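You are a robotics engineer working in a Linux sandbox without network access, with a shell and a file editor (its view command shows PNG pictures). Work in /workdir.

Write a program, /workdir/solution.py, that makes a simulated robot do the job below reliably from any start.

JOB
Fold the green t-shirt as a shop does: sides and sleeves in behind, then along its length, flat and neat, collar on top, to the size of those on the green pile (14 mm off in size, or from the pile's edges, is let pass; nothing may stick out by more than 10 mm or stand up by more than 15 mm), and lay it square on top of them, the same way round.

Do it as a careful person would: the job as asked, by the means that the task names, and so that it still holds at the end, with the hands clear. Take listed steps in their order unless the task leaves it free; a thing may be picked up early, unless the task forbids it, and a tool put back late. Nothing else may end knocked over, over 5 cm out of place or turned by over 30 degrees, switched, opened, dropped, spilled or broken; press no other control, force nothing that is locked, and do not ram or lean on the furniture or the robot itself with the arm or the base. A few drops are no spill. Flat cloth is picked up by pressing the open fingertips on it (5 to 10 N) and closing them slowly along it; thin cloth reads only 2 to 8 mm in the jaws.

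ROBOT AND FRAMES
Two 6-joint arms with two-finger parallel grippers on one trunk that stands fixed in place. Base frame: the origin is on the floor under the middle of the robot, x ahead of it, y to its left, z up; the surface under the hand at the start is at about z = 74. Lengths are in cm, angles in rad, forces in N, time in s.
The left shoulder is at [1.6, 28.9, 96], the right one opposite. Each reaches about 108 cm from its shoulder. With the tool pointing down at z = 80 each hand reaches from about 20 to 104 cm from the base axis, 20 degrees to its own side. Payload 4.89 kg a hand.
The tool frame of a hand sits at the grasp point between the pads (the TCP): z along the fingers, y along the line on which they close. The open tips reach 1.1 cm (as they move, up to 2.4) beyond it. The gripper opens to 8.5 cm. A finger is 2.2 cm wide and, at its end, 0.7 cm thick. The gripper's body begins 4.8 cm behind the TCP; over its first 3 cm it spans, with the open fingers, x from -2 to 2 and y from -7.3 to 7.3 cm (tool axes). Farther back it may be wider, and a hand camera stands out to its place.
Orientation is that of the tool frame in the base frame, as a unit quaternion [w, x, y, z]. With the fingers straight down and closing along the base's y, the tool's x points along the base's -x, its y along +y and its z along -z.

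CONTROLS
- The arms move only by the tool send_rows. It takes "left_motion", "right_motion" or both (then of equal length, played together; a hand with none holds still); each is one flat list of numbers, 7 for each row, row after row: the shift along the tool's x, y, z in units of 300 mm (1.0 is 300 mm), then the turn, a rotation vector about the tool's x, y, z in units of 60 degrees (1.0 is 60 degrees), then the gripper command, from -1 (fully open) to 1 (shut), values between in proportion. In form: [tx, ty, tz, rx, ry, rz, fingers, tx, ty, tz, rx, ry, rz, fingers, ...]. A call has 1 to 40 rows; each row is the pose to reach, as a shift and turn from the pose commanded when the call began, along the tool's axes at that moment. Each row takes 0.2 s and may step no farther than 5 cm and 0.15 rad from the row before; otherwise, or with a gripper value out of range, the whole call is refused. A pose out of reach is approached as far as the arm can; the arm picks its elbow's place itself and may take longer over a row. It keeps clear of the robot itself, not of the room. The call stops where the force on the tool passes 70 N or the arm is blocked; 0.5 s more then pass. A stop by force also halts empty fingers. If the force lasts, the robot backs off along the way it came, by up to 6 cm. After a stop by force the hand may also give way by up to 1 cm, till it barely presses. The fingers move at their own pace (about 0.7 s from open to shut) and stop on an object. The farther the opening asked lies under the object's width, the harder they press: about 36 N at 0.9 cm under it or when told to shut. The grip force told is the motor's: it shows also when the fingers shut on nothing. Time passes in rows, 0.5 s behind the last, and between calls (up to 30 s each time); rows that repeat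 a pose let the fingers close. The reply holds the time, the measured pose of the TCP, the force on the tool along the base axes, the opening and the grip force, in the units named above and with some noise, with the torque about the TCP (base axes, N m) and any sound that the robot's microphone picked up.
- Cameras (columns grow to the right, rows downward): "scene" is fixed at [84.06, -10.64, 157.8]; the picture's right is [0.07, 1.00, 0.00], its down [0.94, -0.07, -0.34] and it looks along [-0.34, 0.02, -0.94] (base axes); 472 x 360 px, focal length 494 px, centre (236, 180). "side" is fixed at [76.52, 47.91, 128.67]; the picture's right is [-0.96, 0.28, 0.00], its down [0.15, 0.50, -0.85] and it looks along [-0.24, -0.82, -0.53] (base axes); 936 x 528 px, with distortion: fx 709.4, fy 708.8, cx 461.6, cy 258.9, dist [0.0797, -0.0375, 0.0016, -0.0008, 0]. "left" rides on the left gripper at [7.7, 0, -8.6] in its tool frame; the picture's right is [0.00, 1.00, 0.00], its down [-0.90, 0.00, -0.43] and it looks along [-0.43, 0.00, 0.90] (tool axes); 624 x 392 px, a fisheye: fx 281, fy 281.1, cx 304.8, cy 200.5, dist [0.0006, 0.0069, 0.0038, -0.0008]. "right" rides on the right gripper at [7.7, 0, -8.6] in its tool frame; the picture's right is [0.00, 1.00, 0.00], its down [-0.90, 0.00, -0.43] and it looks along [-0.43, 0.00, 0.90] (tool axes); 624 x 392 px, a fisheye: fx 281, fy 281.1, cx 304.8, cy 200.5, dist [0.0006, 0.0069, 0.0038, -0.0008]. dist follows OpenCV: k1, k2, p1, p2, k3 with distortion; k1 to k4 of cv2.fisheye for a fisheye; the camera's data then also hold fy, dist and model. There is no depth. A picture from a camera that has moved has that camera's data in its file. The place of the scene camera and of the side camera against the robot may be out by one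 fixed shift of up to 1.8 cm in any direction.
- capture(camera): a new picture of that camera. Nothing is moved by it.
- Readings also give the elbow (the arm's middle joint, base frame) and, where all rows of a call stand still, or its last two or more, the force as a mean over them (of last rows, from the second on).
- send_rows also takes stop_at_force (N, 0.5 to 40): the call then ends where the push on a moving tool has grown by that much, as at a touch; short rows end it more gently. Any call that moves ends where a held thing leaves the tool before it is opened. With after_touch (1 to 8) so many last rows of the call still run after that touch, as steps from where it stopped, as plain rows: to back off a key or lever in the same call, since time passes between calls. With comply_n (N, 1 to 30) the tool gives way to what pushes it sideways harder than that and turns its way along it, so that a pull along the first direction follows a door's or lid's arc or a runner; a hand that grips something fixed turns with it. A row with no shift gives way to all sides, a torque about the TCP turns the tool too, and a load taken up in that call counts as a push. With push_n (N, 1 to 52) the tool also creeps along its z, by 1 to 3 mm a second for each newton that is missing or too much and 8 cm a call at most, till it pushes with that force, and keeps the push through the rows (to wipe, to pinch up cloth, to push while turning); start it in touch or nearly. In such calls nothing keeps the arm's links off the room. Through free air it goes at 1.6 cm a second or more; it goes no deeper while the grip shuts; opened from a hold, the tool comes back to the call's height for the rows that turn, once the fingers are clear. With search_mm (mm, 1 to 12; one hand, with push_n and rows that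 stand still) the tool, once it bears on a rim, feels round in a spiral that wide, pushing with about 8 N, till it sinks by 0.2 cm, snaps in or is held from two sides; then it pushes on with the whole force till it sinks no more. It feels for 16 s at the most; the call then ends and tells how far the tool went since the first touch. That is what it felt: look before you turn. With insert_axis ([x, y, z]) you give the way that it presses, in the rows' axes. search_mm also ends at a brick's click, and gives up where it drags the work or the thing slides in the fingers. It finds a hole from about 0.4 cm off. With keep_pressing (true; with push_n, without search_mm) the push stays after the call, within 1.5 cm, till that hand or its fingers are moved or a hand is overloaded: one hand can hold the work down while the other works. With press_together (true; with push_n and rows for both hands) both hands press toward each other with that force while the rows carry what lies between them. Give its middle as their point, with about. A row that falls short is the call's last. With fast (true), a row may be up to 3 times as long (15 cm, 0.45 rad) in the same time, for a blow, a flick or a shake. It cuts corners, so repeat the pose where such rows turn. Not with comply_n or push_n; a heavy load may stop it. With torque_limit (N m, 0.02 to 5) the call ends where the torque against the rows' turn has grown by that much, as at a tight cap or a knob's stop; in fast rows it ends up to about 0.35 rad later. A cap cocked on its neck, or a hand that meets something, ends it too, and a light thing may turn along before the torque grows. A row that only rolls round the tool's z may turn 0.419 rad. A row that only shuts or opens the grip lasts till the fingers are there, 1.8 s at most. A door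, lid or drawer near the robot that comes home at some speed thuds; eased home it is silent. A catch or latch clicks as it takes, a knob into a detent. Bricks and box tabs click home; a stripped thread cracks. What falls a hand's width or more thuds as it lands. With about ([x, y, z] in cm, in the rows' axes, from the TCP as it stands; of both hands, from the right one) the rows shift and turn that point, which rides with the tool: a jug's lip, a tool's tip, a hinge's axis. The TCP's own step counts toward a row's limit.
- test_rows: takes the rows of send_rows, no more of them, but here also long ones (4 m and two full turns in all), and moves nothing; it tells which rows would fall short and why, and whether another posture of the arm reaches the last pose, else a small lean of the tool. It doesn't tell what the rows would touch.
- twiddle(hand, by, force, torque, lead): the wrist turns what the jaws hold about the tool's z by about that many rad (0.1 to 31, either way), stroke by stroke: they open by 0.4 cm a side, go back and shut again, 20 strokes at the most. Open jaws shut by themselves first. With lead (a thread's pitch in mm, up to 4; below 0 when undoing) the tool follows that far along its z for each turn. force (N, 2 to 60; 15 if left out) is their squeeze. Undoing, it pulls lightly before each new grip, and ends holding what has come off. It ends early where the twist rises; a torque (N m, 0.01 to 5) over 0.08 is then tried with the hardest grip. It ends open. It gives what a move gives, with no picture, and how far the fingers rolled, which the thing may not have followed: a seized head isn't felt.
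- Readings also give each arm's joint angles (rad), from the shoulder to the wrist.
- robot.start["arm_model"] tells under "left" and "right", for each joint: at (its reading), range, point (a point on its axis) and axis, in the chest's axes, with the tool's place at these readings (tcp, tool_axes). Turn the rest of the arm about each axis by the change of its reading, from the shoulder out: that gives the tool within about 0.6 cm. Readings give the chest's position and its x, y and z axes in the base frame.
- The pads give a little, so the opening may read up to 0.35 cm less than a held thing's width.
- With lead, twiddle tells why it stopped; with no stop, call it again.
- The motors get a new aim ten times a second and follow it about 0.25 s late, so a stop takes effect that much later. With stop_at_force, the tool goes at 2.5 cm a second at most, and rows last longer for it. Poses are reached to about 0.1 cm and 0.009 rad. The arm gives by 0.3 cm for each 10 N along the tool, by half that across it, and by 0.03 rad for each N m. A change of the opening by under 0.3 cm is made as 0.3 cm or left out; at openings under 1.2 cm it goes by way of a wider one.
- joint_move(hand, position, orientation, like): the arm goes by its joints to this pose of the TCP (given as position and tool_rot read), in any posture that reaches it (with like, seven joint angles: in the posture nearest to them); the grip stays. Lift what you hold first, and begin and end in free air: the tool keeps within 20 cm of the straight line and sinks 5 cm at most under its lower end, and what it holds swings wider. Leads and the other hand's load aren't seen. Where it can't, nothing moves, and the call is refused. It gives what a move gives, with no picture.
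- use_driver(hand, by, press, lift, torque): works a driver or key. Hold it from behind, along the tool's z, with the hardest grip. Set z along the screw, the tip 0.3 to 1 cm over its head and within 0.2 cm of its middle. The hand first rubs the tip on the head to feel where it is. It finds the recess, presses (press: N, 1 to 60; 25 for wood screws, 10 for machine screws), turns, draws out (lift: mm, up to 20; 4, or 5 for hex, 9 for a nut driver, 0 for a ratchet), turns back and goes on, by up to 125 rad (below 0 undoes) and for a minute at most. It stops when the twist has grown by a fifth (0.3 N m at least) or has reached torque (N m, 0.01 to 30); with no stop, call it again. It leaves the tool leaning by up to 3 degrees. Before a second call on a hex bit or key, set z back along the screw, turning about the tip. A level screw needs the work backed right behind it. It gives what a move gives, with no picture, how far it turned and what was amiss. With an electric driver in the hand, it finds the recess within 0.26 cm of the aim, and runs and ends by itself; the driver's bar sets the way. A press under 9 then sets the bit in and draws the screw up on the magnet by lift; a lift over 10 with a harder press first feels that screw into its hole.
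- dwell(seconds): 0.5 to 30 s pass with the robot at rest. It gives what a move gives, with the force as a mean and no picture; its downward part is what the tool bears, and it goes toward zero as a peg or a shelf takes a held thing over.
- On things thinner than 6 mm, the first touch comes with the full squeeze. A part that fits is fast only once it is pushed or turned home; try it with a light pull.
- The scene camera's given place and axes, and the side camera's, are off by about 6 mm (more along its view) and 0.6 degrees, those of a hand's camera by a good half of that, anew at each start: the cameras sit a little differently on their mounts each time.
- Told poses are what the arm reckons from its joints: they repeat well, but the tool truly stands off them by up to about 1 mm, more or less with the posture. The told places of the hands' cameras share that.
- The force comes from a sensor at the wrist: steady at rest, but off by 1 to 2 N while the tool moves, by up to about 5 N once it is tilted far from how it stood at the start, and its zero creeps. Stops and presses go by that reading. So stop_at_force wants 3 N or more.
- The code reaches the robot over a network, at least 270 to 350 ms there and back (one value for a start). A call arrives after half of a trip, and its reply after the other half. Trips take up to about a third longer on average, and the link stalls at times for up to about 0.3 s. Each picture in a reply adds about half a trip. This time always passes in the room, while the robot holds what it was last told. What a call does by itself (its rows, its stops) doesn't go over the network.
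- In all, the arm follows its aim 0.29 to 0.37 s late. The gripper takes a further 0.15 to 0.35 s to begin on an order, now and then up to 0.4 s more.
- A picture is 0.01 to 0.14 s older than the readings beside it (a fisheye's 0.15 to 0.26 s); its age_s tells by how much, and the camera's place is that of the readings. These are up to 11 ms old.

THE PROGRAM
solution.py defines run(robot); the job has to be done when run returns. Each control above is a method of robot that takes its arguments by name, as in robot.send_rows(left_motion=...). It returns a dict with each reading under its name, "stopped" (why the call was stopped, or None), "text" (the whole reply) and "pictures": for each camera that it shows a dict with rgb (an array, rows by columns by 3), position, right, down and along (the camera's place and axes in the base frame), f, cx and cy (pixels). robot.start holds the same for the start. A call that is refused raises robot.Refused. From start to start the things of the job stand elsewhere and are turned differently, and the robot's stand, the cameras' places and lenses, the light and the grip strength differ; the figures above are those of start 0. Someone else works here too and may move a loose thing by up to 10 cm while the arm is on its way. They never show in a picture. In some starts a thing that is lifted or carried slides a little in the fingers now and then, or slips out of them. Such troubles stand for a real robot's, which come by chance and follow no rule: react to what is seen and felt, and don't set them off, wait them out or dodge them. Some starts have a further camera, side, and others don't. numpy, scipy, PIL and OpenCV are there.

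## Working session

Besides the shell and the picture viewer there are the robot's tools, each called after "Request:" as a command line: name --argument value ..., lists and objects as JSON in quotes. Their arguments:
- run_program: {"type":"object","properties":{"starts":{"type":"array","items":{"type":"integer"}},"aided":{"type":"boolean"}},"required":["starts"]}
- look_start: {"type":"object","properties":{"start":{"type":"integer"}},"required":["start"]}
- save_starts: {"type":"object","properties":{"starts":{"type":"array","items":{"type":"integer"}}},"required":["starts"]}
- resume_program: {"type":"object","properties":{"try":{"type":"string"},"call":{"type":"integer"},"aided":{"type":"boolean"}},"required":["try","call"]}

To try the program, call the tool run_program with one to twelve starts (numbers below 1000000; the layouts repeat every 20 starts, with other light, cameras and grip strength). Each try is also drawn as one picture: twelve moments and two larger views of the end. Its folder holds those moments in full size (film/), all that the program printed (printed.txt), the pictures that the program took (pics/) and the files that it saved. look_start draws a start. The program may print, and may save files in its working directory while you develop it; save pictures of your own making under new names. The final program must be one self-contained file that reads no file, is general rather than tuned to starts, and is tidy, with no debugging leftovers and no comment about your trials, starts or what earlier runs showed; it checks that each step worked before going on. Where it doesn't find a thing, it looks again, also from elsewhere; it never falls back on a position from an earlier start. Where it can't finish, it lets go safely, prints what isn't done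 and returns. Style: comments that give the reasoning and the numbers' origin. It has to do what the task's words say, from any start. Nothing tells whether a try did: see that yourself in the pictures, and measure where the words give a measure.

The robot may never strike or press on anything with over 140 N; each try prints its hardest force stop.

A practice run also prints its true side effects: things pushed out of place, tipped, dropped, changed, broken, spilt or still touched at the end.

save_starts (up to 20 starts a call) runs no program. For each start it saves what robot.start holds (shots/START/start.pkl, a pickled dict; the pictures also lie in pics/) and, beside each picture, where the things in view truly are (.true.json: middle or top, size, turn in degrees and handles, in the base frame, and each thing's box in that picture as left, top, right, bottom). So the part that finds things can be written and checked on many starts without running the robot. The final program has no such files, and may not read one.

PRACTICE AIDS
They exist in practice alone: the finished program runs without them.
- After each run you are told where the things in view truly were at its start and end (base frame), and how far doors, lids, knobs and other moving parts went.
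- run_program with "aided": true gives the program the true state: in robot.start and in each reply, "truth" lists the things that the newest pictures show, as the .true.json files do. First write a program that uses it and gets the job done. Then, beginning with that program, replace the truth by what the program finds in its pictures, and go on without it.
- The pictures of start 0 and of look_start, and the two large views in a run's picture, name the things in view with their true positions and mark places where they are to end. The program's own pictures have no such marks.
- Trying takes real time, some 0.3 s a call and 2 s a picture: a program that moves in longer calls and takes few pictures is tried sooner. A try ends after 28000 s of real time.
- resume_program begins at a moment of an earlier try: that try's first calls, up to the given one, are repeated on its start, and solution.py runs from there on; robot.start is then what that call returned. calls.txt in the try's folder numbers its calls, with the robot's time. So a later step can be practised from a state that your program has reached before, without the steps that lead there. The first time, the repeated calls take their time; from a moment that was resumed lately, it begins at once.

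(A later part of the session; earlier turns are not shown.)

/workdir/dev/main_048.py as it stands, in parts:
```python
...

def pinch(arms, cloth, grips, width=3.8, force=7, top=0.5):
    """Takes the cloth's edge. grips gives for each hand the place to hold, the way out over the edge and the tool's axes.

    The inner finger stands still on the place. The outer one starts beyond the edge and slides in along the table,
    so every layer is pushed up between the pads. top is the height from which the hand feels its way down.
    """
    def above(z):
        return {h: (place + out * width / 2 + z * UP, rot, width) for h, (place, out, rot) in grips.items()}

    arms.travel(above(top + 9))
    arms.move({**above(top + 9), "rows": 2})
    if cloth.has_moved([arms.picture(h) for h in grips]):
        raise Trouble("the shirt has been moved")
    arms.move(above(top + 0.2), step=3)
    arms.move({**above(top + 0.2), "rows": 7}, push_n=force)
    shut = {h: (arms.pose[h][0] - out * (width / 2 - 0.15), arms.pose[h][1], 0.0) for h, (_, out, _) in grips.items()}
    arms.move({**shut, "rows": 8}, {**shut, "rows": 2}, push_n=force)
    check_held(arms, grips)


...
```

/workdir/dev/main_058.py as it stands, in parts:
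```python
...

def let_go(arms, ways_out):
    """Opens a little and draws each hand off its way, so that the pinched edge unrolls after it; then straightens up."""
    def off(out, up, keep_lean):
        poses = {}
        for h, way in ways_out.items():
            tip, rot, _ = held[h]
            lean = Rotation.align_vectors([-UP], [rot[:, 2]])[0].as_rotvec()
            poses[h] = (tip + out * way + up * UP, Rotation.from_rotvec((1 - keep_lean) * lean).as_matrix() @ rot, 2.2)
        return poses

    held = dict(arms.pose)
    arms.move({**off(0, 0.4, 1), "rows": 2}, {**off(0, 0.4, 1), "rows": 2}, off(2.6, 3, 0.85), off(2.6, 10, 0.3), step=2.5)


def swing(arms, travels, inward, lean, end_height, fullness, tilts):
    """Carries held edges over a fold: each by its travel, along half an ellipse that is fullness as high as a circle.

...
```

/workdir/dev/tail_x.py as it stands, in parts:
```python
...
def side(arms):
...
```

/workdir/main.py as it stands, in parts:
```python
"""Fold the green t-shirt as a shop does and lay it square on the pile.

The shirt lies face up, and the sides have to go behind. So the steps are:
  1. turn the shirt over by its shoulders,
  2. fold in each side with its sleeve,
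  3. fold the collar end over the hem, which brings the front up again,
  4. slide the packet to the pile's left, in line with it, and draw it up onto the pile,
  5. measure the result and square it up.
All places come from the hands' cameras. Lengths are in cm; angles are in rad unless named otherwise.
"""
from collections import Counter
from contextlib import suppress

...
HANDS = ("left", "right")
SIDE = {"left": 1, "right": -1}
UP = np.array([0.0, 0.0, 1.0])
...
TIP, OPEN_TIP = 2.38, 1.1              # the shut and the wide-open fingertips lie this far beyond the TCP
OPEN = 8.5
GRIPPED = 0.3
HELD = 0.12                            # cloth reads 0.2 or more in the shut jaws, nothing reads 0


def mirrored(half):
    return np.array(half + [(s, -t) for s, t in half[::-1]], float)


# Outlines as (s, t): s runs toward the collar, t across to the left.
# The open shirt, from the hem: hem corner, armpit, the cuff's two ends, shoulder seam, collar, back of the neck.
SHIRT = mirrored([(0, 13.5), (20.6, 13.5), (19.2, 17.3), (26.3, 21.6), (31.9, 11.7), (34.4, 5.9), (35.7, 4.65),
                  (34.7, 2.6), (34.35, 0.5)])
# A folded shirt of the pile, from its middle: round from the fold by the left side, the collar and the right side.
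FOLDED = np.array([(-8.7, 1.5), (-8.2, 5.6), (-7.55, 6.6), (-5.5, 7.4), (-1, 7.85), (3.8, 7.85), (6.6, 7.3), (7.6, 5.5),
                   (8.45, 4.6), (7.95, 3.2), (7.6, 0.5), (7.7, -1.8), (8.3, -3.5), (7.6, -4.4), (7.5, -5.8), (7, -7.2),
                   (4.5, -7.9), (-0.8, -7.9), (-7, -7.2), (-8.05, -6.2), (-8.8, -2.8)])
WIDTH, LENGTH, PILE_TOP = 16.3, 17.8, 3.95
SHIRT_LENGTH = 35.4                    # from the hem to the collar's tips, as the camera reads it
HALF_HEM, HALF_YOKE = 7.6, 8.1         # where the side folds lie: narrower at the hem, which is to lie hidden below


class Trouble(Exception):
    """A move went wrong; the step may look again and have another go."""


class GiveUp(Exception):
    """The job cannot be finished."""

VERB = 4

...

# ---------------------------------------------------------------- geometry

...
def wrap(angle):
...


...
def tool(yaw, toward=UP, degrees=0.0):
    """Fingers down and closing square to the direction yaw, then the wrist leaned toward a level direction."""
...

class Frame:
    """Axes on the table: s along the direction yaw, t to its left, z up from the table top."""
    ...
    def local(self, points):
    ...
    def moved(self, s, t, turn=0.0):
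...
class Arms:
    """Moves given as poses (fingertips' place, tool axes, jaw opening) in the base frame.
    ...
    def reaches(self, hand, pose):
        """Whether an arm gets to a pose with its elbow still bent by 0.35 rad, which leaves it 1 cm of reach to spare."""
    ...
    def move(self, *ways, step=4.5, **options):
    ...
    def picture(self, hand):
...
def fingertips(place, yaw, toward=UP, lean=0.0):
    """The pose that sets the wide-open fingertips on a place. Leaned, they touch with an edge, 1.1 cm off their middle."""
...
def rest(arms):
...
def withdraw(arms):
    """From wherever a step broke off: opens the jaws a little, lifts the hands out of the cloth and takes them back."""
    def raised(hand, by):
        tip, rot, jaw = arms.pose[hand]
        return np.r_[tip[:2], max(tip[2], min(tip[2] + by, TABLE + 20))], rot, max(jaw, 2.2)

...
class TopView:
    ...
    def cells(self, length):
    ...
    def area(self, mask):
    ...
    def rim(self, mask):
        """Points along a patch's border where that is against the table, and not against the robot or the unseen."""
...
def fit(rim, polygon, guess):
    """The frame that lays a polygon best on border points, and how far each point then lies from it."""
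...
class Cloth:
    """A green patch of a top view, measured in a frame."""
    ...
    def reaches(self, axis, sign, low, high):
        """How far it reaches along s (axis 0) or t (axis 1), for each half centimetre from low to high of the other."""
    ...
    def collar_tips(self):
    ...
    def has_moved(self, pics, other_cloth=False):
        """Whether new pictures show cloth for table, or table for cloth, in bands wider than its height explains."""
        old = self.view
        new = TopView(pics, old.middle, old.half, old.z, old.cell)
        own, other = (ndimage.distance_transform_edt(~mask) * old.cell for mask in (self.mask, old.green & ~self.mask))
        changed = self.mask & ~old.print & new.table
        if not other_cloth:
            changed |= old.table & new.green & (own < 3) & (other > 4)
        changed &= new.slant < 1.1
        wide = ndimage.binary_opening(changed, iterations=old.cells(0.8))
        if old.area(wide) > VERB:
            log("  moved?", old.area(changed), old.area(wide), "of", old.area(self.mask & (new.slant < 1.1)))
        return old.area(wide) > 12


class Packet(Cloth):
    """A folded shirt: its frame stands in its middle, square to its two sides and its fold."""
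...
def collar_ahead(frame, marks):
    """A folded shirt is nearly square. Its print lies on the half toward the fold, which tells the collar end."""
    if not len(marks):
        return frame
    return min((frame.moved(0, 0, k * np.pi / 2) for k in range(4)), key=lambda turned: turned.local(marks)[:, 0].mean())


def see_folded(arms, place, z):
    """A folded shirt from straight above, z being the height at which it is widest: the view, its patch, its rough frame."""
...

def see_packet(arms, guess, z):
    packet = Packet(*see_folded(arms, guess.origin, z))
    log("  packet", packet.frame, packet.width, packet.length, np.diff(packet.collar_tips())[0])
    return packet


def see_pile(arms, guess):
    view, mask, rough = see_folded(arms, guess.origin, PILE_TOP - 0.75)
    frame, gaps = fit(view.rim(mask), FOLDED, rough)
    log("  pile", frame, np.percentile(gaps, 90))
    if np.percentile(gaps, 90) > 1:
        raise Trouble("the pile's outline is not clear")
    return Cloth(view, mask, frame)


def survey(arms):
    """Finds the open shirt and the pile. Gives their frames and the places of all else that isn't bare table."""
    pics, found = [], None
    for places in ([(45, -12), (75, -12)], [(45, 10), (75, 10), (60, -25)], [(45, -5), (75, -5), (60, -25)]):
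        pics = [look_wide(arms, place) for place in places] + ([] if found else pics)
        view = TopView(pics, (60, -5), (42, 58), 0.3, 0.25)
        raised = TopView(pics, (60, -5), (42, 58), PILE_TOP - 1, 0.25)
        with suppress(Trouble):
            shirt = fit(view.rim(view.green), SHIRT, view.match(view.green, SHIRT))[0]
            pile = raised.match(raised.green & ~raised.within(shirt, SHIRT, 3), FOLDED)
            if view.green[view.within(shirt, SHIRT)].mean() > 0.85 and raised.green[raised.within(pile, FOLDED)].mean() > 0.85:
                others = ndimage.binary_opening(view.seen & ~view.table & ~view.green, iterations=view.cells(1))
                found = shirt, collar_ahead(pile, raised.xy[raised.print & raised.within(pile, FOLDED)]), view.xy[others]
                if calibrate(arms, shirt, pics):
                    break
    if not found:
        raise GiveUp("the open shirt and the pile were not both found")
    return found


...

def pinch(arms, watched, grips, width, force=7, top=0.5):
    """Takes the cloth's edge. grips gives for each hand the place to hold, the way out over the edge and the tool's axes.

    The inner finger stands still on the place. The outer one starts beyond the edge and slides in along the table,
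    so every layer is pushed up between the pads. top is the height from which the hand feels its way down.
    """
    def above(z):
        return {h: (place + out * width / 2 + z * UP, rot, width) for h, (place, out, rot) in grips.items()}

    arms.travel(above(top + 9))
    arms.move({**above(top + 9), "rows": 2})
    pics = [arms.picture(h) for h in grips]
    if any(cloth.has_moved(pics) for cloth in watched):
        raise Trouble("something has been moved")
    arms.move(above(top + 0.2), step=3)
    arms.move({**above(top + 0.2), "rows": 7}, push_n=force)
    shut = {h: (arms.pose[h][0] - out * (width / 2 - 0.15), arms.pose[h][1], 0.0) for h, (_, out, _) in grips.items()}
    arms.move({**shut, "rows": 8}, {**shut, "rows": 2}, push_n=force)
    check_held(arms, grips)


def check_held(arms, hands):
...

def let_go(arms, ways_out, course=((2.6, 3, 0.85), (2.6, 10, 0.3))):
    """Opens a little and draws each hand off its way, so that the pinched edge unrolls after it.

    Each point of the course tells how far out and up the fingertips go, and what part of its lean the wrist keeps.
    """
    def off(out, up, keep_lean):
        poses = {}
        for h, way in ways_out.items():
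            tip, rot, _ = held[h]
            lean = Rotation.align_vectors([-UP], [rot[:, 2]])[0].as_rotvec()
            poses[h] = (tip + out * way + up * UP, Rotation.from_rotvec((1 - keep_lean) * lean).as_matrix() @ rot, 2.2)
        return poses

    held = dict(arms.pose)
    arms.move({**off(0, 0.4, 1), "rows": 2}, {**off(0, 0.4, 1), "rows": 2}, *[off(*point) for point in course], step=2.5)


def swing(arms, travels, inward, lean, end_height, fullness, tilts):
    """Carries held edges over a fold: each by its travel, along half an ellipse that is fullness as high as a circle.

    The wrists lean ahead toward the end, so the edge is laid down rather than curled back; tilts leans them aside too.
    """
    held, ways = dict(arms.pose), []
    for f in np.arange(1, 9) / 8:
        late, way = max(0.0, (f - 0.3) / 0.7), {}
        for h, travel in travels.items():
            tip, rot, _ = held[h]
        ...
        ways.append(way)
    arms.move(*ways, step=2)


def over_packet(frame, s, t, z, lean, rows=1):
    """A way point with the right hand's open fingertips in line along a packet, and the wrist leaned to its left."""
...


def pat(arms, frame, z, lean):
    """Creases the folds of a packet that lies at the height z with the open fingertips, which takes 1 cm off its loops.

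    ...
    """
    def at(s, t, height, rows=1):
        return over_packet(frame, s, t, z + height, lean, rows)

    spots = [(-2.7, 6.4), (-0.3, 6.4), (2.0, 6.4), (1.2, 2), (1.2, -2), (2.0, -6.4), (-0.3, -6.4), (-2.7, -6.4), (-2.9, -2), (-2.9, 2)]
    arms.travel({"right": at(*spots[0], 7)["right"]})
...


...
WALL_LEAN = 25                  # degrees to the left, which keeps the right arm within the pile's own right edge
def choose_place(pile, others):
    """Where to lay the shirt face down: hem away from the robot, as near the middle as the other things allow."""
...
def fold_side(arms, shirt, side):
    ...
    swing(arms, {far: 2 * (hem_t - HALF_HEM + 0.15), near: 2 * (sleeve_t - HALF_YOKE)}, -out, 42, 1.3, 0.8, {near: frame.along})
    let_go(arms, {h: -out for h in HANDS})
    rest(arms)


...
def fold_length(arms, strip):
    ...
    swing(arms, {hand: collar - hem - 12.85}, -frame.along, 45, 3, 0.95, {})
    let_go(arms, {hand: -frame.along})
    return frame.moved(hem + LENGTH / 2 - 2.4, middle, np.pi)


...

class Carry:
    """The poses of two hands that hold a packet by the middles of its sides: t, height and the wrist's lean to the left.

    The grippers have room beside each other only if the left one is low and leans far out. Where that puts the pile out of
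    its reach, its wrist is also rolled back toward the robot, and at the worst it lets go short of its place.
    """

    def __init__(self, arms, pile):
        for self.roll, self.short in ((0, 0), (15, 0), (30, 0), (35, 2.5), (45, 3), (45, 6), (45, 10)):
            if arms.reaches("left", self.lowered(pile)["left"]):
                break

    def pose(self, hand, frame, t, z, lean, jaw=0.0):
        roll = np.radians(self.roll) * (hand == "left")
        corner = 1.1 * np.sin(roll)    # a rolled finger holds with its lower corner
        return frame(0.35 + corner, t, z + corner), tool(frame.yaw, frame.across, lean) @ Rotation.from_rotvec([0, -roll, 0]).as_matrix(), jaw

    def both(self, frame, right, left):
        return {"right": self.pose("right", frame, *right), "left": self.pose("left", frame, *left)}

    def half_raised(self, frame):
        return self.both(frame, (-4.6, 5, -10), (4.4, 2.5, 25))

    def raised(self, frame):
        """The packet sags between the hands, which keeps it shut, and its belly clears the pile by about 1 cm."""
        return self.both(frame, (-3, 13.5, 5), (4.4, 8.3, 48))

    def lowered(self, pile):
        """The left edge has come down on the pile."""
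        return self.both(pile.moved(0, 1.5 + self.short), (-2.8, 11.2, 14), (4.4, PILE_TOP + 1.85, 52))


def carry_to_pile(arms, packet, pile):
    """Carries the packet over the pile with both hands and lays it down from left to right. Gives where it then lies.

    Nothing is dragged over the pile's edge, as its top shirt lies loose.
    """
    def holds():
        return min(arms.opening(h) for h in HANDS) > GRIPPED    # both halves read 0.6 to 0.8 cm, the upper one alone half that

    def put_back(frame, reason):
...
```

View /workdir/dev/s.png

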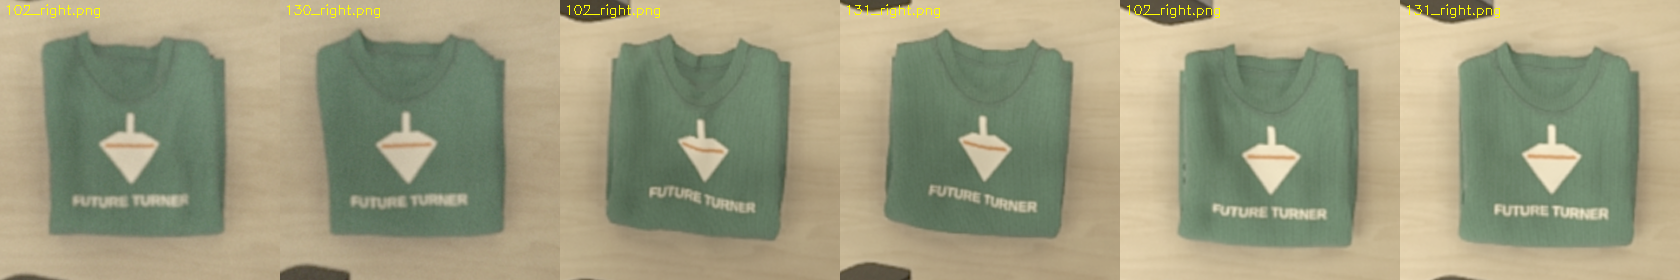

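```bash
cd /workdir; cp main.py dev/main_087.py
python3 - <<'E'
s=open('main.py').read()
import re
def rep(a,b,n=1):
    global s
    assert s.count(a)>=1,a
    s=s.replace(a,b)
def between(a,b,new):
    global s
    i=s.index(a); j=s.index(b,i) if b else len(s); s=s[:i]+new+s[j:]

between('"""Fold the green','from collections','''"""Fold the green t-shirt as a shop does and lay it square on the pile.

The shirt lies face up, and the sides have to go behind. So the steps are:
  1. turn the shirt over by its shoulders,
  2. fold in each side with its sleeve,
  3. fold the collar end over the hem, which brings the front up again, and crease the folds,
  4. carry the packet by both sides, lay it on the pile and pat it flat,
  5. measure the result against the pile.
All places come from the hands' cameras, and a new look after each step decides on the next one.
Lengths are in cm; angles are in rad, except leans and rolls, which are in degrees.
"""
''')
rep("GRIPPED = 0.3\n","")
between("VERB = 4","# ---------------------------------------------------------------- geometry","")
between("def mirrored(","class Trouble",'''def mirrored(half):
    return np.array(half + [(s, -t) for s, t in half[::-1]], float)


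# The garments' measured outlines as (s, t): s runs toward the collar, t across to the left.
# The open shirt, from the hem: hem corner, armpit, the cuff's two ends, shoulder seam, collar, back of the neck.
SHIRT = mirrored([(0, 13.5), (20.6, 13.5), (19.2, 17.3), (26.3, 21.6), (31.9, 11.7), (34.4, 5.9), (35.7, 4.65),
                  (34.7, 2.6), (34.35, 0.5)])
# A folded shirt of the pile, from its middle: round from the fold by the left side, the collar and the right side.
FOLDED = np.array([(-8.7, 1.5), (-8.2, 5.6), (-7.55, 6.6), (-5.5, 7.4), (-1, 7.85), (3.8, 7.85), (6.6, 7.3), (7.6, 5.5),
                   (8.45, 4.6), (7.95, 3.2), (7.6, 0.5), (7.7, -1.8), (8.3, -3.5), (7.6, -4.4), (7.5, -5.8), (7, -7.2),
                   (4.5, -7.9), (-0.8, -7.9), (-7, -7.2), (-8.05, -6.2), (-8.8, -2.8)])
LENGTH, WIDTH, PILE_TOP = 17.8, 16.3, 3.95    # the pile's size over all
SHIRT_LENGTH = 35.4                    # from the hem to the collar's tips, as the camera reads it
HALF_HEM, HALF_YOKE = 7.6, 8.1         # where the side folds lie: narrower at the hem, which is to lie hidden below
LOOSE, CREASED = 2.0, 1.3              # the height at which a packet is widest, before and after it is patted
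MAY_STICK_OUT, MAY_BE_OFF = 1.0, 1.4   # the task's tolerances


''')
s=re.sub(r'\n *log\(.*\)(?=\n)','',s)
rep('''        if old.area(wide) > VERB:\n''','')
rep('''        """Whether new pictures show cloth for table, or table for cloth, in bands wider than its height explains."""''',
'''        """Whether new pictures show table for cloth or, with no other cloth about, cloth for table.

        Only bands over 1.6 cm wide count: narrower ones come from the cloth's height, seen from another side.
        """''')
rep('''        own, other = (ndimage.distance_transform_edt(~mask) * old.cell for mask in (self.mask, old.green & ~self.mask))
        changed = self.mask & ~old.print & new.table
        if not other_cloth:
''','''        changed = self.mask & ~old.print & new.table
        if not other_cloth:
            own, other = (ndimage.distance_transform_edt(~mask) * old.cell for mask in (self.mask, old.green & ~self.mask))
''')
rep('''        changed &= new.slant < 1.1
        wide = ndimage.binary_opening(changed, iterations=old.cells(0.8))
        return old.area(wide) > 12''','''        return old.area(ndimage.binary_opening(changed & (new.slant < 1.1), iterations=old.cells(0.8))) > 12''')
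rep('''    if not len(marks):
        return frame
''','''    if not len(marks):
        raise Trouble("the print is not in view")
''')
between("def see_packet(","def survey(",'''def see_packet(arms, guess, z):
    return Packet(*see_folded(arms, guess.origin, z))


def see_pile(arms, guess):
    view, mask, rough = see_folded(arms, guess.origin, PILE_TOP - 0.75)
    frame, gaps = fit(view.rim(mask), FOLDED, rough)
    if np.percentile(gaps, 90) > 1:
        raise Trouble("the pile's outline is not clear")
    return Cloth(view, mask, frame)


def find(see, arms, guess, *arguments):
    """Looks for a thing where it should be, then from two other places. Those lie to the left, away from the wall."""
    for shift in ((0, 0), (-8, 4), (6, 7)):
        try:
            return see(arms, Frame(*guess.origin[:2] + shift, guess.yaw), *arguments)
        except Trouble as trouble:
            reason = trouble
    raise GiveUp(f"after three looks, {reason}")


''')
between("def let_go(","def swing(",'''def let_go(arms, ways_out):
    """Opens a little and draws each hand off its way, so that the pinched edge unrolls after it; then straightens up."""
    def off(out, up, keep_lean):
        poses = {}
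        for h, way in ways_out.items():
            tip, rot, _ = held[h]
            lean = Rotation.align_vectors([-UP], [rot[:, 2]])[0].as_rotvec()
            poses[h] = (tip + out * way + up * UP, Rotation.from_rotvec((1 - keep_lean) * lean).as_matrix() @ rot, AJAR)
        return poses

    held = dict(arms.pose)
    opened = {**off(0, 0.4, 1), "rows": 2}    # twice over, as the fingers begin up to 0.4 s late
    arms.move(opened, opened, off(2.6, 3, 0.85), off(2.6, 10, 0.3), step=2.5)


''')
rep("OPEN = 8.5\n","OPEN, AJAR = 8.5, 2.2                  # the jaws' full opening, and one that just frees a pinched edge\n")
rep("max(jaw, 2.2)","max(jaw, AJAR)")
rep('''    arms.move(*ways, step=2)

''','''    arms.move(*ways, step=2)
    let_go(arms, {h: inward for h in travels})

''')
rep("    let_go(arms, {h: -out for h in HANDS})\n","")
rep("    let_go(arms, {hand: -frame.along})\n","")
between("def over_packet(","def pat(","")
rep("        return over_packet(frame, s, t, z + height, lean, rows)\n",'''        return {"right": fingertips(frame(s, t, z + height), frame.yaw + np.pi / 2, frame.across, lean), "rows": rows}\n''')
between("class Carry:",None,'''class Carry:
    """The poses of two hands that hold a packet by the middles of its sides, as t, height and lean to the left.

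    The grippers have room beside each other only if the left one is low and leans far out. Where that puts the pile out
    of its reach, its wrist is also rolled back toward the robot, and it lets go short of its place.
    """

    def __init__(self, arms, packet, pile):
        self.hold = max(packet.width / 2 - 2.9, 4.7)    # any nearer, the two grippers' knuckles would touch
        self.goal = pile.moved(0, 0, np.radians(-1))    # the packet turns 1 degree to the left as it is laid
        for roll, short in ((0, 0), (25, 0), (45, 3), (45, 6), (45, 10)):
            self.roll, self.short = np.radians(roll), short
            if arms.reaches("left", self.lowered()["left"]):
                break

    def pose(self, hand, frame, t, z, lean, jaw=0.0):
        roll = self.roll if hand == "left" else 0.0
        corner = 1.1 * np.sin(roll)    # a rolled finger holds with its lower corner
        rot = tool(frame.yaw, frame.across, lean) @ Rotation.from_rotvec([0, -roll, 0]).as_matrix()
        return frame(0.35 + corner, t, z + corner), rot, jaw    # the shoulder half is the heavier one

    def both(self, frame, right, left):
        return {"right": self.pose("right", frame, *right), "left": self.pose("left", frame, *left)}

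    def flat(self, frame, z):
        return self.both(frame, (-self.hold, z, -12), (self.hold, z, 12))

    def half_raised(self, frame):
        return self.both(frame, (-4.6, 5, -10), (4.4, 2.5, 25))

    def raised(self, frame):
        """The packet sags between the hands, which keeps it shut, and its lowest point just clears the pile's top."""
        return self.both(frame, (-3, 13.5, 5), (4.4, 8.3, 48))

    def lowered(self):
        """The left edge has come down on the pile, 1.5 cm short: the rest of the laying draws it home."""
        return self.both(self.goal.moved(0, 1.5 + self.short), (-2.8, 11.2, 14), (4.4, PILE_TOP + 1.85, 52))


def carry_to_pile(arms, packet, pile):
    """Brings the packet to the pile's left side in the air: dragged over the edge, it would shift the pile's top shirt."""
    rest(arms)
    carry, start = Carry(arms, packet, pile.frame), packet.frame
    outward = {h: SIDE[h] * start.across for h in HANDS}
    pinch(arms, packet, {h: (tip, outward[h], rot) for h, (tip, rot, _) in carry.flat(start, 0).items()}, 4.2, force=6, top=0.7)
    try:
        arms.move(carry.half_raised(start), carry.raised(start), step=1.5)
        check_held(arms, HANDS)
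        beside = carry.raised(carry.goal.moved(0, 12 + carry.short))
        arms.move(beside, {**beside, "rows": 2}, step=2.5)
        check_held(arms, HANDS)
        if pile.has_moved([arms.picture("right")], other_cloth=True):
            raise Trouble("the pile has been moved")
    except Trouble:
        arms.move(carry.raised(start), carry.half_raised(start), carry.flat(start, 1.2), step=1.5)
        let_go(arms, outward)
        raise
    return carry


def lay_down(arms, carry):
    """The left hand sets its edge down and leaves. The right one lays the rest and draws off as its edge unrolls."""
    def left(t, z, lean, rows=1):
        return {"left": carry.pose("left", carry.goal, t + carry.short, PILE_TOP + z, lean, AJAR), "rows": rows}

    def right(t, z, jaw=0.0, rows=1, lean=WALL_LEAN + 3):
        return {"right": carry.pose("right", carry.goal, t, PILE_TOP + z, lean, jaw), "rows": rows}

    arms.move(carry.both(carry.goal.moved(0, 4 + carry.short), (-3, 13, 10), (4.4, 7.8, 50)), carry.lowered(), step=1.5)
    arms.move(left(6.2, 2.25, 52, 2), left(6.2, 2.25, 52, 2), left(9.5, 4, 48), left(20, 14, 30), step=2.5)
    # The right hand goes 0.75 cm past its place to take up the slack, or less where a longer pull has done that.
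    end = -carry.hold - (0.3 if carry.short else 0.75)
    arms.move(right(-3.3, 5.55, lean=WALL_LEAN), right(end + 0.4, 3), right(end, 1.2), step=1)
    arms.move(right(end - 1, 2, 4, 4), right(end - 1, 2, 4, 2), right(end - 1.3, 6, 4), right(end + 2, 14, 4), step=2.5)


# ---------------------------------------------------------------- the job

class Tries(Counter):
    """Counts the goes at each step. A step that breaks off is let go of, so that the next look can decide anew."""

    def go(self, limit, step, arms, *arguments):
        name = step.__name__.replace("_", " ")
        self[step] += 1
        if self[step] > limit:
            raise GiveUp(f"'{name}' did not work in {limit} goes")
        try:
            return step(arms, *arguments)
        except Trouble as trouble:
            print(f"Broke off '{name}': {trouble}")
            withdraw(arms)
            return None


def fold(arms, frame, pile, others):
    """Looks at the shirt and does the step that its shape calls for, until it is a packet."""
    tries = Tries()
    while True:
        shirt = find(see_shirt, arms, frame, pile)
        frame = shirt.frame
        if shirt.likeness < 0.75:    # a shirt that lies well shares 0.95 of its area with its outline
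            raise GiveUp("the shirt lies crumpled")
        if shirt.face_up:
            frame = tries.go(4, turn_over, arms, shirt, choose_place(pile, others)) or frame
        elif not shirt.sides_in and shirt.collar - shirt.hem < SHIRT_LENGTH - 0.6 and tries[smooth] < 2:
            tries.go(2, smooth, arms, shirt)
        elif shirt.sides_in < 2:
            tries.go(6, fold_side, arms, shirt, -1 if shirt.sides_in else 1)
        elif place := tries.go(3, fold_length, arms, shirt):
            with suppress(Trouble):
                packet = see_packet(arms, place, LOOSE)
                if max(packet.width, packet.length) < (LENGTH + SHIRT_LENGTH) / 2:
                    return packet


def flatten(arms, packet):
    """Sees that the collar lies flat, and creases the folds. A curled collar makes the packet 1 cm short or its tips uneven."""
    tries = Tries()
    while tries[stroke_collar] < 2 and (packet.length < LENGTH - 1 or np.ptp(packet.collar_tips()) > 0.7):
        tries.go(2, stroke_collar, arms, packet.frame)
        packet = find(see_packet, arms, packet.frame, LOOSE)
    tries.go(1, pat, arms, packet.frame, 0, 0)
    return find(see_packet, arms, packet.frame, CREASED)


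def put_on_pile(arms, packet, pile_frame):
    """Measures the packet and the pile anew for each go at carrying. Gives the pile's frame."""
    tries, carry = Tries(), None
    while not carry:
        packet = flatten(arms, packet)
        pile = find(see_pile, arms, pile_frame)
        pile_frame = pile.frame
        carry = tries.go(3, carry_to_pile, arms, packet, pile)
        if not carry:
            packet = find(see_packet, arms, packet.frame, LOOSE)
    tries.go(1, lay_down, arms, carry)
    return pile_frame


def inspect(arms, pile):
    """Measures the laid packet against the pile's rectangle and tells the result."""
    packet = find(see_packet, arms, pile, PILE_TOP + CREASED - 0.2)
    low, high = np.percentile(pile.local(packet.view.xy[packet.mask]), [0.1, 99.9], axis=0)
    beyond = np.array([high, -low]) - np.array([LENGTH, WIDTH]) / 2
    faults = [text for text, found in (
        (f"it sticks out by {beyond.max():.1f} cm", beyond.max() > MAY_STICK_OUT),
        (f"it lies {-beyond.min():.1f} cm inside an edge", -beyond.min() > MAY_BE_OFF),
        ("its size is off", max(abs(packet.length - LENGTH), abs(packet.width - WIDTH)) > MAY_BE_OFF),
        ("it is not the same way round", abs(wrap(packet.frame.yaw - pile.yaw)) > np.pi / 4)) if found]
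    print(f"The shirt measures {packet.length:.1f} x {packet.width:.1f} cm; its edges lie {beyond.min():+.1f} to "
          f"{beyond.max():+.1f} cm beyond the pile's.")
    if faults:
        raise GiveUp(", and ".join(faults))


def run(robot):
    arms = Arms(robot)
    try:
        shirt, pile, others = survey(arms)
        pile = put_on_pile(arms, fold(arms, shirt, pile, others), pile)
        pat(arms, pile, PILE_TOP, WALL_LEAN)
        inspect(arms, pile)
    except (GiveUp, Trouble, robot.Refused) as reason:
        print("The shirt does not lie folded and square on the pile:", reason)
    finally:
        withdraw(arms)
''')
rep("def pinch(arms, watched, grips","def pinch(arms, cloth, grips")
rep('''    pics = [arms.picture(h) for h in grips]
    if any(cloth.has_moved(pics) for cloth in watched):
        raise Trouble("something has been moved")''','''    if cloth.has_moved([arms.picture(h) for h in grips]):
        raise Trouble("the shirt has been moved")''')
s=re.sub(r'pinch\(arms, \[(\w+)\],',r'pinch(arms, \1,',s)
open('main.py','w').write(s)
E
grep -n "log(" main.py | grep -v np.log; python3 -m pyflakes main.py 2>/dev/null; awk 'length>128{print FILENAME": "FNR": "length}' main.py; sed -n '/^# ------.* handling cloth/,/^class Carry/p' main.py
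```

```text
362:        # Then log(G/R) is 0.4 for the cloth; log(G/B) is about 0 for it, less for the robot and more for yellow things.
main.py: 118: 132
main.py: 401: 129
main.py: 405: 133
main.py: 507: 133
main.py: 678: 135
main.py: 752: 138
# ---------------------------------------------------------------- handling cloth

def pinch(arms, cloth, grips, width, force=7, top=0.5):
    """Takes the cloth's edge. grips gives for each hand the place to hold, the way out over the edge and the tool's axes.

    The inner finger stands still on the place. The outer one starts beyond the edge and slides in along the table,
    so every layer is pushed up between the pads. top is the height from which the hand feels its way down.
    """
    def above(z):
        return {h: (place + out * width / 2 + z * UP, rot, width) for h, (place, out, rot) in grips.items()}

    arms.travel(above(top + 9))
    arms.move({**above(top + 9), "rows": 2})
    if cloth.has_moved([arms.picture(h) for h in grips]):
        raise Trouble("the shirt has been moved")
    arms.move(above(top + 0.2), step=3)
    arms.move({**above(top + 0.2), "rows": 7}, push_n=force)
    shut = {h: (arms.pose[h][0] - out * (width / 2 - 0.15), arms.pose[h][1], 0.0) for h, (_, out, _) in grips.items()}
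    arms.move({**shut, "rows": 8}, {**shut, "rows": 2}, push_n=force)
    check_held(arms, grips)


def check_held(arms, hands):
    if min(arms.opening(h) for h in hands) < HELD:
        raise Trouble("the cloth is not in the jaws")


def let_go(arms, ways_out):
    """Opens a little and draws each hand off its way, so that the pinched edge unrolls after it; then straightens up."""
    def off(out, up, keep_lean):
        poses = {}
        for h, way in ways_out.items():
            tip, rot, _ = held[h]
            lean = Rotation.align_vectors([-UP], [rot[:, 2]])[0].as_rotvec()
            poses[h] = (tip + out * way + up * UP, Rotation.from_rotvec((1 - keep_lean) * lean).as_matrix() @ rot, AJAR)
        return poses

    held = dict(arms.pose)
    opened = {**off(0, 0.4, 1), "rows": 2}    # twice over, as the fingers begin up to 0.4 s late
    arms.move(opened, opened, off(2.6, 3, 0.85), off(2.6, 10, 0.3), step=2.5)


def swing(arms, travels, inward, lean, end_height, fullness, tilts):
    """Carries held edges over a fold: each by its travel, along half an ellipse that is fullness as high as a circle.

    The wrists lean ahead toward the end, so the edge is laid down rather than curled back; tilts leans them aside too.
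    """
    held, ways = dict(arms.pose), []
    for f in np.arange(1, 9) / 8:
        late, way = max(0.0, (f - 0.3) / 0.7), {}
        for h, travel in travels.items():
            tip, rot, _ = held[h]
            height = end_height * f + (fullness * travel / 2 + 0.5) * np.sin(f * np.pi)
            tip = np.r_[tip[:2], TABLE + height] + inward * travel * (1 - np.cos(f * np.pi)) / 2
            way[h] = (tip, tip_over(tilts.get(h, UP), 8 * late) @ tip_over(inward, lean * late) @ rot, 0.0)
        ways.append(way)
    arms.move(*ways, step=2)
    let_go(arms, {h: inward for h in travels})


def pat(arms, frame, z, lean):
    """Creases the folds of a packet that lies at the height z with the open fingertips, which takes 1 cm off its loops.

    The stack gives to about 0.6 cm; aiming 0.4 cm lower makes some 10 N.
    """
    def at(s, t, height, rows=1):
        return {"right": fingertips(frame(s, t, z + height), frame.yaw + np.pi / 2, frame.across, lean), "rows": rows}

    spots = [(-2.7, 6.4), (-0.3, 6.4), (2.0, 6.4), (1.2, 2), (1.2, -2), (2.0, -6.4), (-0.3, -6.4), (-2.7, -6.4), (-2.9, -2), (-2.9, 2)]
    arms.travel({"right": at(*spots[0], 7)["right"]})
    for s, t in spots:
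        arms.move(at(s, t, 4.4), at(s, t, 4.4), at(s, t, 0.2, 2), at(s, t, 0.2, 2))
        arms.move(at(s, t, 4.4))
    arms.move(at(0, 0, 9))


# ---------------------------------------------------------------- the steps

SLOPE = np.radians(29.5)        # of the shoulder line
HOLD_S, HOLD_T = 27.75, 15.0    # 2 cm in from the shoulder line, midway along the sleeve
WALL_LEAN = 25                  # degrees to the left, which keeps the right arm within the pile's own right edge


def choose_place(pile, others):
    """Where to lay the shirt face down: hem away from the robot, as near the middle as the other things allow."""
    things = cKDTree(np.vstack([others, pile.world(dense(FOLDED * 1.08, 0.5))]))
    places = [Frame(72.5, y, np.pi) for y in np.arange(-6, 8.1, 0.5)]

    def worth(place):
        return min(things.query(place.world(dense(SHIRT, 0.5)))[0].min(), 4) - 0.15 * abs(place.origin[1])

    return max(places, key=worth)


def turn_over(arms, shirt, place):
    """Lifts the shirt by its shoulders, lets the hem touch down and lays it toward the robot, face down."""
    def holding(frame, s, z, rolled, leaned, spread):
        """The tools turn with the cloth: leaned over the shoulder line, and rolled about the line between the hands."""
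        poses = {}
        for h in HANDS:
            out = frame.yaw + SIDE[h] * SLOPE
            rot = tip_over(-frame.along, rolled) @ tool(out - SIDE[h] * np.pi / 2, unit(out), leaned)
            poses[h] = (frame(s, SIDE[h] * (HOLD_T + spread), z), rot, 0.0)
        return poses

    start, end = shirt.frame, place.moved(0, 0, np.pi)
    pinch(arms, shirt, {h: (tip, unit(start.yaw + SIDE[h] * SLOPE), rot)
                          for h, (tip, rot, _) in holding(start, HOLD_S, 0, 0, 0, 0).items()}, 3.2)
    hang = holding(end, 3.5, HOLD_S + 2, 135, 95, 0.7)
    arms.move(holding(start, HOLD_S - 1, 3, 30, 25, 0), holding(start, HOLD_S - 3, 9, 60, 50, 0.3),
              holding(start, HOLD_S - 6, 22, 95, 75, 0.5), holding(end, 0, HOLD_S + 2.5, 135, 95, 0.7), hang,
              {**hang, "rows": 3}, step=2.5)
    arms.move(holding(end, -0.5, HOLD_S - 1, 135, 95, 0.7), holding(end, -11, HOLD_S - 7.5, 135, 95, 0.7),
              holding(end, 7.5 - HOLD_S, 12, 145, 108, 0.7), holding(end, 1.8 - HOLD_S, 5, 165, 132, 0.5),
              holding(end, -0.2 - HOLD_S, 1.5, 172, 141, 0.4), step=2)
    let_go(arms, {h: unit(place.yaw - SIDE[h] * SLOPE) for h in HANDS})
    return place


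def smooth(arms, shirt):
    """Pulls out a ridge that the swag between the hands has left: one hand holds the hem, the other strokes the yoke."""
    def at(shift, z):
        return {h: fingertips(shirt.frame(s, 0, z), shirt.frame.yaw + np.pi) for h, s in (("left", 4), ("right", 27.5 + shift))}

    by = SHIRT_LENGTH - (shirt.collar - shirt.hem) + 0.6
    arms.travel(at(0, 6))
    arms.move(at(0, 0.6))
    arms.move({**at(0, 0.6), "rows": 6}, push_n=4)
    z = np.mean([arms.pose[h][0][2] for h in HANDS]) - TABLE + TIP - OPEN_TIP
    arms.move(at(by, z), {**at(by, z), "rows": 2}, step=0.8, push_n=4)
    arms.move(at(by, 8))


def fold_side(arms, shirt, side):
    """Folds in one side of the face-down shirt: one hand takes the corner of the hem, the other the sleeve's tip."""
    frame, out = shirt.frame, side * shirt.frame.across
    near = "left" if out[1] > 0 else "right"    # the arms cross least where the side's own one takes the sleeve
    far = HANDS[near == "left"]
    hem_t = side * shirt.edge(1, side, shirt.hem + 1, shirt.hem + 4) - 2.1
    tip = shirt.st[np.argmax(shirt.st @ [0.25, side * 0.97])]
    sleeve_t = side * tip[1] - 2.5
    rot = tool(frame.yaw + np.pi)
    pinch(arms, shirt, {far: (frame(shirt.hem + 2, side * hem_t), out, rot), near: (frame(tip[0] - 0.6, side * sleeve_t), out, rot)}, 3.0)
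    swing(arms, {far: 2 * (hem_t - HALF_HEM + 0.15), near: 2 * (sleeve_t - HALF_YOKE)}, -out, 42, 1.3, 0.8, {near: frame.along})
    rest(arms)


def far_hand(frame):
    """The hand that reaches farthest along a frame's line."""
    return "left" if frame.origin[1] > 1 else "right"


def fold_length(arms, strip):
    """Carries the collar over to the hem. One wide pinch below the neck also clamps both sleeves, which cross there."""
    frame, hem, collar = strip.frame, strip.hem, strip.collar
    middle = (strip.edge(1, 1, collar - 12, collar - 3) + strip.edge(1, -1, collar - 12, collar - 3)) / 2
    # The wrist leans outward so that the outer finger reaches the table while the inner one stands on six layers.
    hand, rot = far_hand(frame), tool(frame.yaw - np.pi / 2, frame.along, 8)
    rest(arms)
    pinch(arms, strip, {hand: (frame(collar - 7.5, middle), frame.along, rot)}, 7.2, force=8, top=0.3)
    swing(arms, {hand: collar - hem - 12.85}, -frame.along, 45, 3, 0.95, {})
    return frame.moved(hem + LENGTH / 2 - 2.4, middle, np.pi)


def stroke_collar(arms, frame):
    """Tips over a collar that has stayed curled back: one hand holds the fold, the other strokes out over the collar."""
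    stroker = far_hand(frame)
    holder = HANDS[stroker == "left"]

    def hold(z):
        return {holder: fingertips(frame(-6, 0, z), frame.yaw, -frame.along, 35)}

    def stroke(s, z, jaw):
        longer = (TIP - OPEN_TIP) * (1 - (jaw / OPEN) ** 2)    # the fingers reach out farther the more they are shut
        return {stroker: (*fingertips(frame(s, 0, z + longer), frame.yaw, frame.along, 22 - s)[:2], jaw)}

    rest(arms)
    arms.travel({**hold(9), **stroke(-1, 11, 3)})
    arms.move(hold(0.5), step=2)
    arms.move({**hold(0.5), "rows": 7}, push_n=10, keep_pressing=True)
    arms.move(stroke(-1, 2.7, 3), stroke(3, 2.7, 4), stroke(7, 2.6, OPEN), stroke(11, 2.4, OPEN), stroke(11, 9, OPEN), step=1)
    arms.move(hold(9), step=2.5)
    rest(arms)


class Carry:
```

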